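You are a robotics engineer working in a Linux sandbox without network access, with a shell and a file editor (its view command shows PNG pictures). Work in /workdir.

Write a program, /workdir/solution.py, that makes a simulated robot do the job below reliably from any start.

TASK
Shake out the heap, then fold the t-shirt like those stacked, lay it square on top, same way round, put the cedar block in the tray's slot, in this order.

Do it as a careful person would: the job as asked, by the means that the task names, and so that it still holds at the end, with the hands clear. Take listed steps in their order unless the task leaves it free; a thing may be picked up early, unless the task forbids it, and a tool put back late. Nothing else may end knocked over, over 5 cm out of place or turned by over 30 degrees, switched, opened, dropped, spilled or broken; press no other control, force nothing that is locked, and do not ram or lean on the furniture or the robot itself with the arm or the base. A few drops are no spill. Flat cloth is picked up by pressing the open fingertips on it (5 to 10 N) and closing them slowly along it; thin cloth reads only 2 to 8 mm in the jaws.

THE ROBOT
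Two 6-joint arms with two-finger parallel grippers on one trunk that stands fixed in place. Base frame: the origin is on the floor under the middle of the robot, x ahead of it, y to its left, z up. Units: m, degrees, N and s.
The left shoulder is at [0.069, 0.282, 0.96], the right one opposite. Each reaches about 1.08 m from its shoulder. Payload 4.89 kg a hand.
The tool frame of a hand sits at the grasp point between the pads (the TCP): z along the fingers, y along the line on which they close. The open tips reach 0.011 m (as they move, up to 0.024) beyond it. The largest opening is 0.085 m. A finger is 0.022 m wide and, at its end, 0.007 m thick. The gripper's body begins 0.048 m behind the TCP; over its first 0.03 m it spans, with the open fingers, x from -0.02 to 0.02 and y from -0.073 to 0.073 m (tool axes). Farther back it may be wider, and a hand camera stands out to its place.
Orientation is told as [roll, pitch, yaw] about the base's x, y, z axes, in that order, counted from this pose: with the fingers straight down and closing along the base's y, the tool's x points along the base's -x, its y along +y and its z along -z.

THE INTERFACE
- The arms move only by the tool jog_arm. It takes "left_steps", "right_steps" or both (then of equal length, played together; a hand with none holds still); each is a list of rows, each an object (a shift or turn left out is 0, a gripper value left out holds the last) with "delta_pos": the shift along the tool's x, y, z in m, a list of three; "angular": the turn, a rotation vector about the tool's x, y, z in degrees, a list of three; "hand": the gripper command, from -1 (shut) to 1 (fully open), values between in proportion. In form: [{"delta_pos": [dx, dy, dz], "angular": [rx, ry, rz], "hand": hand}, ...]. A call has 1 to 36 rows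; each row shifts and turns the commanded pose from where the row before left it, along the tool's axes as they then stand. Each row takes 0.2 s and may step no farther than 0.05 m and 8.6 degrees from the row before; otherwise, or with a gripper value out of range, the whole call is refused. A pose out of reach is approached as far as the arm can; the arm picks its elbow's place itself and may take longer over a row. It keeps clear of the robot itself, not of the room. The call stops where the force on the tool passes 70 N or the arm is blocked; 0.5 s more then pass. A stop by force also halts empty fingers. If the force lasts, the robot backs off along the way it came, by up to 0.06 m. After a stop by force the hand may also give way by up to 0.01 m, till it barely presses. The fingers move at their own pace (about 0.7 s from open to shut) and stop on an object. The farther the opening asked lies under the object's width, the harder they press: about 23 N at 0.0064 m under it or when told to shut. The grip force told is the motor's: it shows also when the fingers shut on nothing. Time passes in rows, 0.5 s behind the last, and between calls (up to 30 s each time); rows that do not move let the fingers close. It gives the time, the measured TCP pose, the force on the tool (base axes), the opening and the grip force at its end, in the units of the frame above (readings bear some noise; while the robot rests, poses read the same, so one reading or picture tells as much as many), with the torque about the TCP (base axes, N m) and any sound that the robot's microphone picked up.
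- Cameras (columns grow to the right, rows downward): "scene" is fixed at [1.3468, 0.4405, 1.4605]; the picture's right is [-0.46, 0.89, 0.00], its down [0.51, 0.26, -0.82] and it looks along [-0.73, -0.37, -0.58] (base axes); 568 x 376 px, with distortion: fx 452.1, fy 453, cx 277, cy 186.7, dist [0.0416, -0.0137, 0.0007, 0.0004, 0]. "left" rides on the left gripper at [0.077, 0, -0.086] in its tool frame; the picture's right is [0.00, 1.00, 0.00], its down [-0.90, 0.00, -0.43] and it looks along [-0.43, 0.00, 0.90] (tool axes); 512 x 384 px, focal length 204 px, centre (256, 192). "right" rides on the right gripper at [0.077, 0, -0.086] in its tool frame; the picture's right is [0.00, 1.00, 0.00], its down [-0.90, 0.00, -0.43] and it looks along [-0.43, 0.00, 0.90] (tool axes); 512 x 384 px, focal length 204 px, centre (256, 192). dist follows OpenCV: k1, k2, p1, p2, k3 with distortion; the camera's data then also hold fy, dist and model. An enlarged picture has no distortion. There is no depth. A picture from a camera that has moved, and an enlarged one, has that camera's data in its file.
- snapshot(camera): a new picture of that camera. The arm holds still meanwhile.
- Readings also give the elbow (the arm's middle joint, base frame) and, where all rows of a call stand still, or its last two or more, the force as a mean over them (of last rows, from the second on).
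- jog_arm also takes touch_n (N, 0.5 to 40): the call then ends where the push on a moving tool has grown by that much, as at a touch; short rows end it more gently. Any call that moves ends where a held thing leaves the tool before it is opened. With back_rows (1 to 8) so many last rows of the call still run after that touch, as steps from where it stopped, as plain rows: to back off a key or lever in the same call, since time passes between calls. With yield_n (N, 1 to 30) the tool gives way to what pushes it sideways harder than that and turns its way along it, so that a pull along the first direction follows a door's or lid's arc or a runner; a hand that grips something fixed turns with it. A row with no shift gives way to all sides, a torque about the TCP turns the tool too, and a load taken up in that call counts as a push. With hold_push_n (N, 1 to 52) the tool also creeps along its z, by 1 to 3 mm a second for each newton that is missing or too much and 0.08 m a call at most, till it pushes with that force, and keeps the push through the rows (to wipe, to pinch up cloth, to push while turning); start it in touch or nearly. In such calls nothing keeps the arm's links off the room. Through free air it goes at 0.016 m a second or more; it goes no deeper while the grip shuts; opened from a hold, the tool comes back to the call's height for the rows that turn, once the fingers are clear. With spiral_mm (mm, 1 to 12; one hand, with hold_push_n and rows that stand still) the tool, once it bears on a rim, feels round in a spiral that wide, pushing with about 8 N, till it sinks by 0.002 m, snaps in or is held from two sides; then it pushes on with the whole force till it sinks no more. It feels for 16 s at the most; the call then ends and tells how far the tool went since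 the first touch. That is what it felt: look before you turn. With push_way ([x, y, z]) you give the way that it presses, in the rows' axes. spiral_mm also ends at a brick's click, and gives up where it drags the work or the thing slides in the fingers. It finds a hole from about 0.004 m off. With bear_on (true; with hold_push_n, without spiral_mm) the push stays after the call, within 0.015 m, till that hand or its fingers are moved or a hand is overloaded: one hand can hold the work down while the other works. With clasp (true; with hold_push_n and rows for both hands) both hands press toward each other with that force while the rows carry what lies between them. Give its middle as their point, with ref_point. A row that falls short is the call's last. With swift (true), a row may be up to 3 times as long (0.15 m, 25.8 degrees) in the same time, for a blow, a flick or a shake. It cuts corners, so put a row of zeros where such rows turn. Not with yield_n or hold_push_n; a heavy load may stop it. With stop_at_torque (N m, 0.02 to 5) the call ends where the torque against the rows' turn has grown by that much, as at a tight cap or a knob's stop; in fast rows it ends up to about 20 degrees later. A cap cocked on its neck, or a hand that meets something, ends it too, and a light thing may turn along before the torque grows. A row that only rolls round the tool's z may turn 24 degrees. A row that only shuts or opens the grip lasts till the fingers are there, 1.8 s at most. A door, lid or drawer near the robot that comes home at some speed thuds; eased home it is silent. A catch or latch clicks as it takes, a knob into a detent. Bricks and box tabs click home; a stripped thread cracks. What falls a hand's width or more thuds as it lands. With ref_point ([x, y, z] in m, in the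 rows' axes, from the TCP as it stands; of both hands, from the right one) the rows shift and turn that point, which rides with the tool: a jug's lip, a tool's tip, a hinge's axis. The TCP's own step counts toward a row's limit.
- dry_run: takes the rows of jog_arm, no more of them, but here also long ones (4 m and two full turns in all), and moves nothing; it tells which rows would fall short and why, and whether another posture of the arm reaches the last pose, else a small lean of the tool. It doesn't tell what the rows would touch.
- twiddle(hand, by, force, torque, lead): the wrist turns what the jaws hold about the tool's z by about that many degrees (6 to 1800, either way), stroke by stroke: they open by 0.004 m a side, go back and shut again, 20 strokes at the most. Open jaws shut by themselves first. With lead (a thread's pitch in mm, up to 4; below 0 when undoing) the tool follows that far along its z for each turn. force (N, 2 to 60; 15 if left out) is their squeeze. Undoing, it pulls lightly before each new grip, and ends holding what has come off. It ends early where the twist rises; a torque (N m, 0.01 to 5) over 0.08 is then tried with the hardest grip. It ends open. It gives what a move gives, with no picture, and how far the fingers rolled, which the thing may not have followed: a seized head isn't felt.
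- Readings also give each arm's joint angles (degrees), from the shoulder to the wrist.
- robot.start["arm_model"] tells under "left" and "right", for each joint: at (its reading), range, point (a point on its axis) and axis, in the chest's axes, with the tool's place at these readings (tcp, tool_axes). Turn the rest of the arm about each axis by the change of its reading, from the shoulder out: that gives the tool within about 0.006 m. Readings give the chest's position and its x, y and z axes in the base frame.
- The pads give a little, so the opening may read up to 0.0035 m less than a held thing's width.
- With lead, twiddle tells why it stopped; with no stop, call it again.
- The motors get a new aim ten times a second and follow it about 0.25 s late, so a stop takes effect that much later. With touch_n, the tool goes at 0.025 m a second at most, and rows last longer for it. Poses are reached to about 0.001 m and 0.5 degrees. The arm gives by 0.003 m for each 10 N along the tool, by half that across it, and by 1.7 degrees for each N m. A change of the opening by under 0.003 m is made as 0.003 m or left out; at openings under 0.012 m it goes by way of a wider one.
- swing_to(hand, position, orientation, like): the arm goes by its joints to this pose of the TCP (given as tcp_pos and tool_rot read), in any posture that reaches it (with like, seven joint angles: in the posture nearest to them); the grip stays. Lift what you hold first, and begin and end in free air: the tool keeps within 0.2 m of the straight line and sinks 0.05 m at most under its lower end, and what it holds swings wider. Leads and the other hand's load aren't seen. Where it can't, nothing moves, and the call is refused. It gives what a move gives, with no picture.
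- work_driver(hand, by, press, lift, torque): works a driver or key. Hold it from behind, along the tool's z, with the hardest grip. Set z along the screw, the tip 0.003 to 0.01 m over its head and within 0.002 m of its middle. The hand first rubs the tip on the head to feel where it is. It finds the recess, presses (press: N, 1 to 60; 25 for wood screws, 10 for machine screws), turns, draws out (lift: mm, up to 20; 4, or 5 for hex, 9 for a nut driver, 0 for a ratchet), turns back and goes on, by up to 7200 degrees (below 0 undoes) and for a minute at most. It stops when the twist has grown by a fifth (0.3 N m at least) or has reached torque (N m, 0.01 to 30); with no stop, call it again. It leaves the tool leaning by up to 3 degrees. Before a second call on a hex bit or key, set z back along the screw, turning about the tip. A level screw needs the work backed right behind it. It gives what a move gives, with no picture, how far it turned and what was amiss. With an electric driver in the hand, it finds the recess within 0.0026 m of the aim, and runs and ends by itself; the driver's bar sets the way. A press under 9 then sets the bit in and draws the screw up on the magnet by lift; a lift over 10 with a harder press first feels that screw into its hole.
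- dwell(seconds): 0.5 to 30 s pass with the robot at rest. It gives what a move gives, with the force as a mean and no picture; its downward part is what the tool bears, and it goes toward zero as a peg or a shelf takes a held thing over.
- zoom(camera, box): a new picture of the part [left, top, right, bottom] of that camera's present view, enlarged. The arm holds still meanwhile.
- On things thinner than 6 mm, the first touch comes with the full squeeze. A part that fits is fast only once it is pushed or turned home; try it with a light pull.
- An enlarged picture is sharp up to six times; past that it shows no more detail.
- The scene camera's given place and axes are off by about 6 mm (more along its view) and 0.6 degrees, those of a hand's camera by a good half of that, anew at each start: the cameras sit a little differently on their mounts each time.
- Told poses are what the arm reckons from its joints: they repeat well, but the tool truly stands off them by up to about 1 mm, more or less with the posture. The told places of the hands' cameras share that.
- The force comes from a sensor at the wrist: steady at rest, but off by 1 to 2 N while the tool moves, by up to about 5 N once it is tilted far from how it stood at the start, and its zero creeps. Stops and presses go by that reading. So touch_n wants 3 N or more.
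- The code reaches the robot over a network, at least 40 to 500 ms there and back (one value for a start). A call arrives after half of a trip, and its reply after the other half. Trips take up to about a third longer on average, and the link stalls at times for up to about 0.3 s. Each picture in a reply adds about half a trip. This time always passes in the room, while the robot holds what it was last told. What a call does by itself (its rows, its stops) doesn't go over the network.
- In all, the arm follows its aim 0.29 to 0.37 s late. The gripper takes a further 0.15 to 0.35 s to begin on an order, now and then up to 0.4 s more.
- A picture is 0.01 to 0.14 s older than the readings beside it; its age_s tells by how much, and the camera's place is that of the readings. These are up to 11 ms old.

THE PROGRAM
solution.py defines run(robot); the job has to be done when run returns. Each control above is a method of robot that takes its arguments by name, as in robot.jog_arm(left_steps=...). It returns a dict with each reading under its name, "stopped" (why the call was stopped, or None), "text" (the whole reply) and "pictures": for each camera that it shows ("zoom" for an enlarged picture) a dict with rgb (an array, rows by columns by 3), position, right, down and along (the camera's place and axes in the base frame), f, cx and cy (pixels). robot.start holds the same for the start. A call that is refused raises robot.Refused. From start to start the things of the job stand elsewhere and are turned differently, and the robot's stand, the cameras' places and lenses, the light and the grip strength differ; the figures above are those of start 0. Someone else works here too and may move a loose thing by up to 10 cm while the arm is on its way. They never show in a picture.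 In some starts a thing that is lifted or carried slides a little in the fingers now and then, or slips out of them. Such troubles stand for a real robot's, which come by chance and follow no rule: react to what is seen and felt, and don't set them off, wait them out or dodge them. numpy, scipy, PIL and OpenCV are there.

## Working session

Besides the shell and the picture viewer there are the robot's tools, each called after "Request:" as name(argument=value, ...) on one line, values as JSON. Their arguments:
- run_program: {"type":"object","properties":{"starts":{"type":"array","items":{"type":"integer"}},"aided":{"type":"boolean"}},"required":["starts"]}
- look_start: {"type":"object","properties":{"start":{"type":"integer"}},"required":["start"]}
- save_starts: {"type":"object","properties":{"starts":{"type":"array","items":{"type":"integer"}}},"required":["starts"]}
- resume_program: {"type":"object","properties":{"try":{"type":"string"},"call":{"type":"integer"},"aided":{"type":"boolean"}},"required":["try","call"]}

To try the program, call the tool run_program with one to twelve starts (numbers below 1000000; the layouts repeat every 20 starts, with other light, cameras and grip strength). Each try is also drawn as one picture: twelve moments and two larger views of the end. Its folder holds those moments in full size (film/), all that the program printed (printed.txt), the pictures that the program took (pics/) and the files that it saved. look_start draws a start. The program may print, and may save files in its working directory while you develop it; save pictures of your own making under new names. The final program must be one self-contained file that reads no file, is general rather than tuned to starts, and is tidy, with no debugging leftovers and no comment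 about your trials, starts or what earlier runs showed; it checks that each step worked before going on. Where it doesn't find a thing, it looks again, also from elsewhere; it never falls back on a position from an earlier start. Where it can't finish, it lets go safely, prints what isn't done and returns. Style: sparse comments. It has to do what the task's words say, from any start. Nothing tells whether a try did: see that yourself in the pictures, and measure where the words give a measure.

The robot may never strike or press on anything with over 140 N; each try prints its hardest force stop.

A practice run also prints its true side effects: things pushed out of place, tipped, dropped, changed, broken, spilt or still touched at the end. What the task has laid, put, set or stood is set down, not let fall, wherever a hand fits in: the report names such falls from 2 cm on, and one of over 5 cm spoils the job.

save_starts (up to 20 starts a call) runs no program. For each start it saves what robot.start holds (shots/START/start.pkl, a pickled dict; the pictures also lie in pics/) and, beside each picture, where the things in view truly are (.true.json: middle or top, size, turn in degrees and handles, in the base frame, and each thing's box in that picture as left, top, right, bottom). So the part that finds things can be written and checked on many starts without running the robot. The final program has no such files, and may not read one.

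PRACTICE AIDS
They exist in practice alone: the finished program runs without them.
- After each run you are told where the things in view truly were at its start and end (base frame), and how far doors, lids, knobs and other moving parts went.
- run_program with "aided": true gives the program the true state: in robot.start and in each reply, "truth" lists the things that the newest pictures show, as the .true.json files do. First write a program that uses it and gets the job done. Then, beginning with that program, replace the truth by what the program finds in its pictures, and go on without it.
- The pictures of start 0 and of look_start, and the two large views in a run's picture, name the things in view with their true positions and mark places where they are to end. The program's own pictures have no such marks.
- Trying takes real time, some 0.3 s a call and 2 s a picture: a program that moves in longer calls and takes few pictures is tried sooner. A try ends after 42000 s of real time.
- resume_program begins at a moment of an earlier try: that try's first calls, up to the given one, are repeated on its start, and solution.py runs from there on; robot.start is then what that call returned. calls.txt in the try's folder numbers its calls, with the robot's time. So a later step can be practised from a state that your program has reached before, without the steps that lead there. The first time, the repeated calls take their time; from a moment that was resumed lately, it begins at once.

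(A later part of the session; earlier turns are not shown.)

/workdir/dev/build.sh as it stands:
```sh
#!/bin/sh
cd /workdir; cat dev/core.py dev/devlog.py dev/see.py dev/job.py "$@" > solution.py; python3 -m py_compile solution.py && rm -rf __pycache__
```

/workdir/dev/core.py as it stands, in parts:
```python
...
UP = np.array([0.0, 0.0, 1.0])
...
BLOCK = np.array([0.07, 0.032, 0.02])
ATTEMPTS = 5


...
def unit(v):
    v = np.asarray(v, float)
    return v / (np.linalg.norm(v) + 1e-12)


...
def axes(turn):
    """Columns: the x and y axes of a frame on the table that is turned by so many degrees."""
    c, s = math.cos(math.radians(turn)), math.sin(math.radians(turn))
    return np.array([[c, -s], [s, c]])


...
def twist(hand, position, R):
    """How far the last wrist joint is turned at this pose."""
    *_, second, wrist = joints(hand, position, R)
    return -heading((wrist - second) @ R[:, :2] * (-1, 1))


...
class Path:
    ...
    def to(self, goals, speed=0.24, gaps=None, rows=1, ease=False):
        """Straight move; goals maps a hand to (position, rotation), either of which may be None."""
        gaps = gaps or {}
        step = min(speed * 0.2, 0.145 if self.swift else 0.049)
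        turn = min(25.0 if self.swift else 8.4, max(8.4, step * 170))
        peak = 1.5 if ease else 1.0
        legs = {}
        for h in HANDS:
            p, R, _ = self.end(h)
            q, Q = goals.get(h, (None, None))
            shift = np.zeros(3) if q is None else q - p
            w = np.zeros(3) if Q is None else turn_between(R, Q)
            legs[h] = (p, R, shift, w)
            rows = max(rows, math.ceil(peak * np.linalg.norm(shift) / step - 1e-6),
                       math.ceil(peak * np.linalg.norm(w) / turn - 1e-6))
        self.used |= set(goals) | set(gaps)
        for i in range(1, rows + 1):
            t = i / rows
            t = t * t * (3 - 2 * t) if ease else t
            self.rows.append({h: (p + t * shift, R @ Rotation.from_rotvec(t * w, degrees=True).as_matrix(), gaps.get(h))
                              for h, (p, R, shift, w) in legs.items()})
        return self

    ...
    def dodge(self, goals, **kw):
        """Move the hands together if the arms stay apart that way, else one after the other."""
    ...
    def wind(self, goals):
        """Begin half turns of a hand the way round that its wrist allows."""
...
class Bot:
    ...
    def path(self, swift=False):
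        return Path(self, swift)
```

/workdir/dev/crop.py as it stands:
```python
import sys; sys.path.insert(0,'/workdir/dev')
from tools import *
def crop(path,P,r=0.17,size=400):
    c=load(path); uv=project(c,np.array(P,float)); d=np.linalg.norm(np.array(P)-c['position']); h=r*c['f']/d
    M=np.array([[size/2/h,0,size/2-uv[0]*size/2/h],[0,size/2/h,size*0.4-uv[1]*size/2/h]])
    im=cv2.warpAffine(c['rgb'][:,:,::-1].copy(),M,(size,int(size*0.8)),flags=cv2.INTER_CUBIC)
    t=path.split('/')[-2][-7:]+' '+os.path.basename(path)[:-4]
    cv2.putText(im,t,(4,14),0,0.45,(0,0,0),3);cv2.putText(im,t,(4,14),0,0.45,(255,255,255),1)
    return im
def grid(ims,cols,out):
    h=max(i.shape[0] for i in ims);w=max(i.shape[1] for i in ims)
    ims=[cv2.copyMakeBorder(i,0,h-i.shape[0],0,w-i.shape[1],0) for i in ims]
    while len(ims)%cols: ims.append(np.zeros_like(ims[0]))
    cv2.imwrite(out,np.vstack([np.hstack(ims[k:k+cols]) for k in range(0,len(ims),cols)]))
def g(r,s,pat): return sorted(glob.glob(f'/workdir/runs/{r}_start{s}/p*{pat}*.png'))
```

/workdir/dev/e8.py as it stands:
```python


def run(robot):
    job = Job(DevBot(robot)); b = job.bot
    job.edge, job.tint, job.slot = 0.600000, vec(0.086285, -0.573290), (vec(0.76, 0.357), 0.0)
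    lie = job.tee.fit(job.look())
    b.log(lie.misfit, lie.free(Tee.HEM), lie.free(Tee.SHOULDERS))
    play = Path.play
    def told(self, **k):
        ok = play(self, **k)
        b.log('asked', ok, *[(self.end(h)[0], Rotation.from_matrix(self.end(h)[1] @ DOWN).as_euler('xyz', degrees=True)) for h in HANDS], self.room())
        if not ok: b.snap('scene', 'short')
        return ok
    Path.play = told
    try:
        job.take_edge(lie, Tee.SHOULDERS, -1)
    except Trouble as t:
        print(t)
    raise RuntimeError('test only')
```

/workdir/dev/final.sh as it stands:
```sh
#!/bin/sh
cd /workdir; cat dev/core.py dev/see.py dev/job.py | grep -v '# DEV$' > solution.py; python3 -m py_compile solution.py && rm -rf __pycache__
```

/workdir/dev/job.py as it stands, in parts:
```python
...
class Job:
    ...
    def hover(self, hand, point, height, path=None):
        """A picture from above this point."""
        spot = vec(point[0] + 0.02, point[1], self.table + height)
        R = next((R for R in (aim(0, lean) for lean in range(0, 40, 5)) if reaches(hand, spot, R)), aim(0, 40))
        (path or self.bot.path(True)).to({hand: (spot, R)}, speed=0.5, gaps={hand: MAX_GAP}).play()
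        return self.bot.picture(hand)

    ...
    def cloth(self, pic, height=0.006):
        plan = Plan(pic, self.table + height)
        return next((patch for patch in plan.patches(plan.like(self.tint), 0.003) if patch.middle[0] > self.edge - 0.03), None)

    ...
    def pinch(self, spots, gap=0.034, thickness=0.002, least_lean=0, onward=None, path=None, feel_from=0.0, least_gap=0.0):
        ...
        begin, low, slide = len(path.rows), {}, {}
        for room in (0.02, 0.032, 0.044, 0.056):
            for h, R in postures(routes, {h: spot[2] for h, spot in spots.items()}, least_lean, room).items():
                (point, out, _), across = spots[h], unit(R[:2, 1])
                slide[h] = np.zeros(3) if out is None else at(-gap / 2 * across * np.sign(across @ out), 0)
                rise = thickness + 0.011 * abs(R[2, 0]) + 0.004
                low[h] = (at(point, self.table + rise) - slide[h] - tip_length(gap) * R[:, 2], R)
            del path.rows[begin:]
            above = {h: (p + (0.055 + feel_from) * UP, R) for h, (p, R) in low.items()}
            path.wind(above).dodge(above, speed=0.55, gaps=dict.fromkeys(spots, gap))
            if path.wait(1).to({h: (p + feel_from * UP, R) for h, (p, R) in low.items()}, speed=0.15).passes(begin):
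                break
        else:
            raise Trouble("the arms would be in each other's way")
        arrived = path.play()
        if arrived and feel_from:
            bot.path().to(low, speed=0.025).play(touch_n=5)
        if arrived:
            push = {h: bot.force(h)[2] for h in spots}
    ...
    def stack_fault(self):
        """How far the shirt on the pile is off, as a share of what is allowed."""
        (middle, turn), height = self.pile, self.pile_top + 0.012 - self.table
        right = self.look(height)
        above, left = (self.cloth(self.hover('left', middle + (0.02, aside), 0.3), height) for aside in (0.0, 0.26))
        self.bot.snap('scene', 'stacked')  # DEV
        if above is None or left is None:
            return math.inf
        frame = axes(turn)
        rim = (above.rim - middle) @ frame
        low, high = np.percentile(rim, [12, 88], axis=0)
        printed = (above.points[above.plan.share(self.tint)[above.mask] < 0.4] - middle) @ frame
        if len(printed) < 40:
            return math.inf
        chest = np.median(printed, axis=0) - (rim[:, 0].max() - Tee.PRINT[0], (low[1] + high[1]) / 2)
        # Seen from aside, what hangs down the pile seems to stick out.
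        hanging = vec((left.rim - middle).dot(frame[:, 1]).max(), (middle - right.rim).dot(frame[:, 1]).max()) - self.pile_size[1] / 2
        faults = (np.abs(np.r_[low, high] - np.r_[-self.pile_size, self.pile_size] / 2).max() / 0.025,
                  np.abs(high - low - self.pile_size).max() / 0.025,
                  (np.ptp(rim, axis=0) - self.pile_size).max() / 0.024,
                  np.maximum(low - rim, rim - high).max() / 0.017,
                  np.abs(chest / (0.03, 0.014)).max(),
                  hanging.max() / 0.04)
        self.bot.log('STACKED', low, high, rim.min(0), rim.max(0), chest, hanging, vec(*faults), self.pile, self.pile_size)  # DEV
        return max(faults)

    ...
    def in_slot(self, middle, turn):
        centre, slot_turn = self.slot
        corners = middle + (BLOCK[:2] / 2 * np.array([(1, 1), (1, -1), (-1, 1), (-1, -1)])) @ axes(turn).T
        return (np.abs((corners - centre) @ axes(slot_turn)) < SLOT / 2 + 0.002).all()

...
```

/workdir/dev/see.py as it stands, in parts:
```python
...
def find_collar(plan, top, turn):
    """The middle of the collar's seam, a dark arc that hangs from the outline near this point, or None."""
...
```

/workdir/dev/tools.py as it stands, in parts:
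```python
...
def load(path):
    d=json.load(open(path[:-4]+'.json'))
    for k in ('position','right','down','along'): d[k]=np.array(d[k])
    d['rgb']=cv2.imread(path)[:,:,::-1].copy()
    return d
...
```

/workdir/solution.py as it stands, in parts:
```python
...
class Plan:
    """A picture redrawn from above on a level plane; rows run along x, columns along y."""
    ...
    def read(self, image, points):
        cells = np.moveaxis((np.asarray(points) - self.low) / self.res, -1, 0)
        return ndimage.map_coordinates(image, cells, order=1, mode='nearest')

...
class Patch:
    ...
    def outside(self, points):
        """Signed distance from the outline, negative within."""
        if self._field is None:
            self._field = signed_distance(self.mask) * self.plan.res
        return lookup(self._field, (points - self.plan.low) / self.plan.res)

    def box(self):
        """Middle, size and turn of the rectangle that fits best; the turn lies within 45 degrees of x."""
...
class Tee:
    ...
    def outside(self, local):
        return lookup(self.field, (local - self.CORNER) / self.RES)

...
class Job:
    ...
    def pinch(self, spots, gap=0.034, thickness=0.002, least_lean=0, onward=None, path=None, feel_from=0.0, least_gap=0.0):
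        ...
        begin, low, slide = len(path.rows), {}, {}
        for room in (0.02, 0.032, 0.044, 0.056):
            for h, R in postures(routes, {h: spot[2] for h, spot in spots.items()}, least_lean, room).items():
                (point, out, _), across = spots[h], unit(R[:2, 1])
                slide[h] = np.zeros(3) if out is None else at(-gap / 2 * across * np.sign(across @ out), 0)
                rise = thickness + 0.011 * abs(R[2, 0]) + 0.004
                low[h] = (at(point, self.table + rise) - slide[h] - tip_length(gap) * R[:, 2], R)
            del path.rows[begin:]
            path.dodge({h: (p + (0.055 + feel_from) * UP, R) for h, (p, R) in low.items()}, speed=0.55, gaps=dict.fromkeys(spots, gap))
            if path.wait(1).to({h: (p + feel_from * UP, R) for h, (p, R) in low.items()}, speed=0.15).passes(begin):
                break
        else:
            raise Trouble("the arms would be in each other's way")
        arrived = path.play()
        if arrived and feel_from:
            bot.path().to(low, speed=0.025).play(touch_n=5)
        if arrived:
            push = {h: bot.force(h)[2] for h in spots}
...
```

```bash
cd /workdir/dev; python3 - <<'E'
import re
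def sub(f,a,b):
    s=open(f).read(); assert s.count(a)==1,(f,a,s.count(a)); open(f,'w').write(s.replace(a,b))
s=open('core.py').read(); m=re.search(r'    def wind\(self.*?return self\n\n',s,re.S); open('core.py','w').write(s.replace(m.group(0),''))
sub('core.py','''            legs[h] = (p, R, shift, w)
''','''            # A half turn goes the way round that the wrist allows.
            if abs(R[2] @ w) > 120 and R[2] @ w * (twist(h, p + shift, Q) - twist(h, p, R)) < 0:
                w = w - 360 * unit(w)
            legs[h] = (p, R, shift, w)
''')
sub('job.py','''            above = {h: (p + (0.055 + feel_from) * UP, R) for h, (p, R) in low.items()}
            path.wind(above).dodge(above, speed=0.55, gaps=dict.fromkeys(spots, gap))
''','''            path.dodge({h: (p + (0.055 + feel_from) * UP, R) for h, (p, R) in low.items()}, speed=0.55, gaps=dict.fromkeys(spots, gap))
''')
sub('core.py','''ATTEMPTS = 5
''','''CORNERS = np.array([(1, 1), (1, -1), (-1, 1), (-1, -1)]) / 2
ATTEMPTS = 5
''')
sub('job.py','''(BLOCK[:2] / 2 * np.array([(1, 1), (1, -1), (-1, 1), (-1, -1)])) @ axes(turn).T''','''BLOCK[:2] * CORNERS @ axes(turn).T''')
sub('job.py','''        above, left = (self.cloth(self.hover('left', middle + (0.02, aside), 0.3), height) for aside in (0.0, 0.26))
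''','''        pics = [self.hover('left', middle + (0.02, aside), 0.3) for aside in (0.0, 0.26)]
        above, left = (self.cloth(pic, height) for pic in pics)
''')
sub('job.py','''        # Seen from aside, what''','''        centre, size, own_turn = above.box()
        own = axes(own_turn)
        close_up = Plan(pics[0], self.table + height, centre - 0.16, centre + 0.16, 0.001)
        collar = find_collar(close_up, centre + size[0] / 2 * own[:, 0], own_turn)
        # Seen from aside, what''')
sub('job.py','''                  hanging.max() / 0.04)
''','''                  0.0 if collar is None else abs((collar - centre) @ own[:, 1]) / 0.018,
                  above.outside(centre + size * CORNERS @ own.T).max() / 0.025,
                  hanging.max() / 0.04)
''')
E
sh final.sh; diff solution_025.py ../solution.py
cat > t47.py <<'E'
from crop import *
import sys, importlib.util, pickle
sp=importlib.util.spec_from_file_location('s','/workdir/solution.py'); S=importlib.util.module_from_spec(sp); sp.loader.exec_module(S)
for D in pickle.load(open('stacks.pkl','rb')):
    job=S.Job(None); job.tint,job.pile,job.pile_size,job.pile_top=D['tint'],D['pile'],D['size'],0.919
    job.look=lambda h:job.cloth(D['right'],h); it=iter([D['above'],D['left']]); job.hover=lambda *a:next(it)
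    got={}
    def tr(fr,ev,arg):
        if fr.f_code.co_name!='stack_fault': return
        def loc(fr,ev,arg):
            if ev=='return': got.update(fr.f_locals)
            return loc
        return loc
    sys.settrace(tr); job.stack_fault(); sys.settrace(None)
    print(D['name'],np.round(got['faults'],2),'REDO' if max(got['faults'])>=1 else '')
E
python3 t47.py
```

```text
17a18
> CORNERS = np.array([(1, 1), (1, -1), (-1, 1), (-1, -1)]) / 2
64a66,70
> def turned(R, yaw=0.0, tilt=0.0):
>     """R tilted ahead and then turned about the vertical."""
>     return Rotation.from_euler('yz', [-tilt, yaw], degrees=True).as_matrix() @ R
> 
> 
88a95,100
> def twist(hand, position, R):
>     """How far the last wrist joint is turned at this pose."""
>     *_, second, wrist = joints(hand, position, R)
>     return -heading((wrist - second) @ R[:, :2] * (-1, 1))
> 
> 
90c102
<     """Whether the arm gets to this pose with some bend left in its elbow."""
---
>     """Whether the arm gets to this pose with some bend left in its elbow and some turn in its wrist."""
92c104
<     return np.linalg.norm(first - shoulder) < 0.806
---
>     return np.linalg.norm(first - shoulder) < 0.806 and abs(twist(hand, position, R)) < 172
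164a177,179
>             # A half turn goes the way round that the wrist allows.
>             if abs(R[2] @ w) > 120 and R[2] @ w * (twist(h, p + shift, Q) - twist(h, p, R)) < 0:
>                 w = w - 360 * unit(w)
569a585,598
> def find_collar(plan, top, turn):
>     """The middle of the collar's seam, a dark arc that hangs from the outline near this point, or None."""
>     dark = np.clip(cv2.GaussianBlur(plan.light, (0, 0), 3) - cv2.GaussianBlur(plan.light, (0, 0), 1), -0.03, 0.04)
>     angles = np.radians(np.linspace(-80, 80, 33))
>     offsets = np.array(list(itertools.product(np.arange(-0.016, 0.017, 0.002), np.arange(-0.05, 0.051, 0.002))))
>     centres, found = top + offsets @ axes(turn).T, []
>     for depth, half, tilt in itertools.product(np.arange(0.03, 0.067, 0.003), (0.048, 0.052, 0.056, 0.06), range(-9, 10, 3)):
>         seam = np.c_[-depth * np.cos(angles), half * np.sin(angles)] @ axes(turn + tilt).T
>         scores = plan.read(dark, centres[:, None] + seam).mean(1)
>         found.append((scores.max(), centres[scores.argmax()] + seam.mean(0)))
>     clearness, middle = max(found, key=lambda f: f[0])
>     return middle if clearness > 0.022 else None
> 
> 
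582,586d610
< def turned(R, yaw=0.0, tilt=0.0):
<     """R tilted ahead and then turned about the vertical."""
<     return Rotation.from_euler('yz', [-tilt, yaw], degrees=True).as_matrix() @ R
< 
< 
1158c1182,1183
<         above, left = (self.cloth(self.hover('left', middle + (0.02, aside), 0.3), height) for aside in (0.0, 0.26))
---
>         pics = [self.hover('left', middle + (0.02, aside), 0.3) for aside in (0.0, 0.26)]
>         above, left = (self.cloth(pic, height) for pic in pics)
1167a1193,1196
>         centre, size, own_turn = above.box()
>         own = axes(own_turn)
>         close_up = Plan(pics[0], self.table + height, centre - 0.16, centre + 0.16, 0.001)
>         collar = find_collar(close_up, centre + size[0] / 2 * own[:, 0], own_turn)
1174a1204,1205
>                   0.0 if collar is None else abs((collar - centre) @ own[:, 1]) / 0.018,
>                   above.outside(centre + size * CORNERS @ own.T).max() / 0.025,
1226c1257
<         corners = middle + (BLOCK[:2] / 2 * np.array([(1, 1), (1, -1), (-1, 1), (-1, -1)])) @ axes(turn).T
---
>         corners = middle + BLOCK[:2] * CORNERS @ axes(turn).T
022:1041 [0.26 0.39 0.19 0.63 0.56 0.24 0.78 0.06] 
022:1041 [ 0.23  0.26  0.19  0.35  1.11  0.01  0.81 -0.01] REDO
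022:1042 [0.5  0.47 1.09 0.69 0.75 0.6  1.11 0.45] REDO
022:1042 [ 0.6   0.67  0.    0.73  0.69  0.45  0.7  -0.06] 
022:1043 [0.36 0.5  0.44 0.92 0.73 0.07 0.58 0.04] 
022:1044 [0.53 0.53 0.76 0.64 0.32 0.01 0.89 0.66] 
022:1045 [ 0.34  0.54  0.15  0.83  0.26  0.27  0.58 -0.03] 
022:1046 [0.45 0.35 0.24 0.57 0.52 0.79 0.89 0.41] 
023:2000 [0.53 0.48 0.06 0.34 0.24 0.67 0.64 0.06] 
023:2001 [ 0.43  0.61 -0.09  0.49  0.49  0.13  0.6   0.18] 
023:2002 [0.64 0.3  0.31 0.66 0.71 0.35 0.89 0.1 ] 
023:2003 [0.57 0.5  0.4  0.79 0.23 0.24 0.85 0.08] 
023:2004 [0.29 0.38 0.5  0.44 0.3  0.33 0.81 0.19] 
023:2005 [ 0.84  0.68 -0.12  0.46  0.19  0.71  0.7  -0.06] 
023:2006 [0.28 0.39 0.27 0.74 0.52 0.68 0.7  0.53] 
023:2007 [ 0.62  0.52 -0.03  0.58  0.35  0.43  0.53 -0.02] 
023:2008 [0.5  0.59 0.15 0.55 0.46 0.11 0.57 0.28] 
023:2009 [0.47 0.42 0.53 0.48 0.39 0.   0.87 0.42] 
023:2010 [0.52 0.71 0.02 0.73 0.48 0.01 0.53 0.21] 
023:2011 [0.44 0.49 0.72 0.61 0.27 0.9  0.87 0.4 ] 
024:2012 [0.34 0.15 0.34 0.46 0.8  0.68 0.65 0.2 ] 
024:2013 [0.52 0.47 0.9  0.48 0.44 0.14 0.93 0.59] 
024:2014 [0.52 0.69 0.   0.59 0.6  0.08 0.47 0.18] 
024:2015 [0.33 0.35 0.4  0.62 1.08 1.46 1.28 0.29] REDO
024:2016 [ 0.42  0.67 -0.01  0.41  0.61  0.68  0.57 -0.02] 
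024:2017 [ 0.49  0.62 -0.02  0.6   0.57  0.01  0.53  0.16] 
024:2018 [0.57 0.57 0.25 0.61 0.43 0.8  0.58 0.01] 
024:2019 [ 0.59  0.53 -0.09  0.48  0.58  0.51  0.58  0.03] 
024:3100 [0.85 0.57 0.4  0.82 0.15 0.97 1.03 0.07] REDO
024:3207 [0.36 0.46 0.16 0.43 0.62 0.62 0.6  0.25] 
024:3313 [0.62 0.7  1.31 0.82 1.42 0.17 0.75 0.43] REDO
024:3313 [0.63 0.71 1.23 0.51 1.17 0.33 1.05 0.57] REDO
024:3418 [0.28 0.26 0.6  0.76 0.48 0.38 0.7  0.14] 
025:4013 [0.42 0.4  0.45 0.52 0.33 0.4  0.82 0.4 ] 
025:4119 [ 0.65  0.74 -0.18  0.35  0.78  0.24  0.47  0.1 ] 
025:4215 [0.47 0.55 0.22 0.5  0.43 0.34 0.78 0.07] 
025:4300 [0.67 0.52 0.5  0.46 0.32 0.42 0.68 0.24] 
025:4402 [ 0.49  0.55 -0.07  0.44  0.37  0.11  0.75  0.07] 
025:4506 [0.33 0.33 0.49 0.73 0.79 0.53 0.57 0.5 ] 
025:4607 [0.41 0.76 0.05 0.54 0.61 0.79 0.58 0.08] 
025:4711 [0.34 0.5  0.24 0.57 0.56 0.85 0.82 0.2 ] 
025:4809 [0.26 0.37 0.36 0.51 0.46 0.78 0.64 0.34] 
025:4912 [ 0.75  0.51  0.49  0.62  0.33  0.58  0.76 -0.07] 
025:5004 [0.32 0.34 0.39 0.55 0.54 0.68 0.7  0.5 ] 
025:5117 [ 0.35  0.47 -0.05  0.31  0.71  0.46  0.47  0.09] 
```

```bash
cd /workdir/dev; cp ../solution.py solution_027.py; sed -i 's/job.take_edge(lie, Tee.SHOULDERS, -1)/job.spread_by_shoulders(lie); job.look()/' e8.py; sh build.sh dev/e8.py
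```

```text
(no output)
```

Request:
resume_program(try="025_start4711", call=41)

```text
start 4711: the program crashed; ended at 152 s after 19 calls; force stops 0; side effects: none; picture: runs/027_start4711/film.png
truly, at the start (base frame, m): yellow t-shirt middle [0.821, 0.065, 0.887], its own corners (two of the hem, then the upper outer ends) [[0.888, 0.097, 0.854], [0.819, 0.099, 0.852], [0.757, 0.137, 0.855], [0.856, -0.025, 0.855]], the middle of its top edge [0.758, 0.02, 0.859], 18% lying open; cedar block middle [0.715, -0.269, 0.86], turned -93.0 degrees; tray's slot top [0.767, 0.356, 0.858], turned -87.0 degrees
truly, at the end (base frame, m): yellow t-shirt middle [0.78, 0.066, 0.856], its own corners (two of the hem, then the upper outer ends) [[0.965, 0.215, 0.852], [0.978, -0.057, 0.852], [0.706, -0.023, 0.851], [0.738, 0.238, 0.851]], the middle of its top edge [0.613, 0.061, 0.853], 84% lying open; cedar block middle [0.715, -0.269, 0.86], turned -93.0 degrees; tray's slot top [0.767, 0.356, 0.858], turned -87.0 degrees; eyelet press lever middle [1.045, -0.23, 1.149], turned to -0.0 degrees (shut 0.0, open 50.0)
truly, parts that move: eyelet press lever turns from 0 (shut) to 50 (open) degrees: -0 at the start, -0 to -0 on the way, -0 at the end; work table third drawer slides from 0 (shut) to 296 (open) mm: 0 at the start, 0 to 0 on the way, 0 at the end; heat press heat dial turns from 0 (shut) to 180 (open) degrees: 0 at the start, 0 to 0 on the way, 0 at the end
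Gripping again: a hand got no good hold of the cloth
Traceback (most recent call last):
  File "solution.py", line 1418, in run
    raise RuntimeError('test only')
RuntimeError: test only
```

```bash
cd /workdir; cp dev/solution_027.py solution.py; d=$(ls -d runs/* | tail -1); echo $d; cut -c1-300 $d/log.txt
```

```text
runs/027_start4711
   #1 pic p01_look_left
0.008 False True
#2 dry every row is in reach ['every row is in reach']
#3 dry every row is in reach ['every row is in reach']
#4 jog_arm n=13 t=124.8 real=29  {'swift': True} | l [0.862, -0.124, 0.882] [0, 25, 171] F[-0.6, 0.7, -0.6] g0.0340 | r [0.647, -0.135, 0.882] [0, -20, 6] F[0.5, 0.8, 1.9] g0.0340
asked True ([0.86, -0.123, 0.882], [0.0, 25.0, 170.745]) ([0.646, -0.136, 0.882], [0.0, -20.0, 5.745]) 0.021
#5 jog_arm n=9 t=127.4 real=53   | l [0.864, -0.108, 0.878] [0, 25, 171] F[-0.6, -0.5, 3.0] g0.0027 | r [0.645, -0.119, 0.88] [0, -20, 6] F[1.4, -1.6, 8.5] g0.0000
asked True ([0.865, -0.107, 0.876], [0.2, 25.0, 171.1]) ([0.645, -0.118, 0.876], [0.2, -20.0, 5.7]) 0.022
#6 jog_arm n=7 t=130.3 real=34   | l [0.812, -0.124, 0.964] [0, 25, 171] F[-0.5, 0.7, -0.8] g0.0336 | r [0.598, -0.136, 0.965] [0, -20, 6] F[1.6, 0.8, 0.5] g0.0344
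asked True ([0.812, -0.125, 0.967], [0.1, 25.1, 171.0]) ([0.597, -0.136, 0.968], [-0.1, -20.2, 5.8]) 0.02
#7 dry every row is in reach ['every row is in reach']
#8 dry every row is in reach ['every row is in reach']
#9 jog_arm n=4 t=132.1 real=8  {'swift': True} | l [0.86, -0.121, 0.881] [0, 25, 170] F[-1.0, 0.9, -0.3] g0.0447 | r [0.646, -0.133, 0.881] [0, -20, 5] F[1.1, -0.2, 0.8] g0.0443
asked True ([0.859, -0.121, 0.881], [0.0, 25.0, 170.745]) ([0.646, -0.134, 0.88], [0.0, -20.0, 5.745]) 0.02
#10 jog_arm n=9 t=134.6 real=50   | l [0.862, -0.099, 0.877] [0, 25, 170] F[-1.3, -1.0, 4.5] g0.0040 | r [0.644, -0.112, 0.88] [0, -20, 6] F[1.9, -2.9, 10.6] g0.0032
asked True ([0.863, -0.099, 0.875], [0.0, 24.8, 170.5]) ([0.644, -0.111, 0.875], [0.2, -20.1, 5.3]) 0.022
#11 jog_arm n=11 t=138.3 real=76  {'swift': True} | l [0.775, 0.177, 1.271] [45, -7, -97] F[-0.5, 1.7, -2.2] g0.0040 | r [0.776, -0.041, 1.265] [-45, -7, 97] F[2.6, 1.5, 1.8] g0.0027
asked True ([0.773, 0.18, 1.272], [45.439, -7.053, -97.107]) ([0.773, -0.04, 1.272], [-45.439, -7.053, 97.107]) 0.021
   #12 pic p02_lifted_scene
#13 jog_arm n=4 t=140.0 real=29 stopped in row 4 (left hand): the force on the tool changed  {'touch_n': 3} | l [0.775, 0.189, 1.271] [45, -7, -97] F[-0.8, -0.2, -2.5] g0.0040 | r [0.775, -0.054, 1.266] [-45, -7, 97] F[2.6, 3.7, 2.6] g0.0027
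asked False ([0.775, 0.197, 1.271], [45.2, -6.9, -96.8]) ([0.776, -0.061, 1.265], [-44.8, -7.3, 97.0]) 0.159
   #14 pic p03_short_scene
#15 jog_arm n=10 t=143.7 real=63  {'swift': True} | l [0.774, 0.185, 1.271] [45, -7, -97] F[-0.6, 0.3, -2.4] g0.0040 | r [0.774, -0.048, 1.266] [-45, -7, 97] F[2.4, 2.2, 1.7] g0.0027
asked True ([0.775, 0.184, 1.271], [45.2, -7.0, -96.8]) ([0.775, -0.049, 1.266], [-44.8, -7.4, 97.2]) 0.164
   #16 pic p04_hang_scene
#17 jog_arm n=15 t=148.3 real=89  {'swift': True} | l [0.648, 0.168, 0.893] [30, -9, -95] F[0.2, 0.0, -0.9] g0.0040 | r [0.649, -0.068, 0.892] [-31, -9, 95] F[2.0, 2.6, 1.8] g0.0027
asked True ([0.648, 0.167, 0.892], [30.381, -8.649, -95.038]) ([0.648, -0.067, 0.892], [-30.381, -8.649, 95.038]) 0.165
#18 jog_arm n=10 t=151.8 real=44  {'swift': True} | l [0.721, 0.119, 1.25] [0, -5, -5] F[-0.1, 0.2, -0.3] g0.0853 | r [0.602, -0.25, 1.181] [0, -10, 20] F[0.2, 0.9, 0.1] g0.0853
asked True ([0.72, 0.12, 1.25], [0.0, -5.0, -5.0]) ([0.6, -0.25, 1.18], [-0.0, -10.0, 20.0]) 0.167
   #19 pic p05_look_left
```

```bash
cd /workdir; sh dev/final.sh; cmp solution.py dev/solution_027.py && grep -c -i -E "DevBot|DEV$|pickle|open\(" solution.py
```

```text
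0
```

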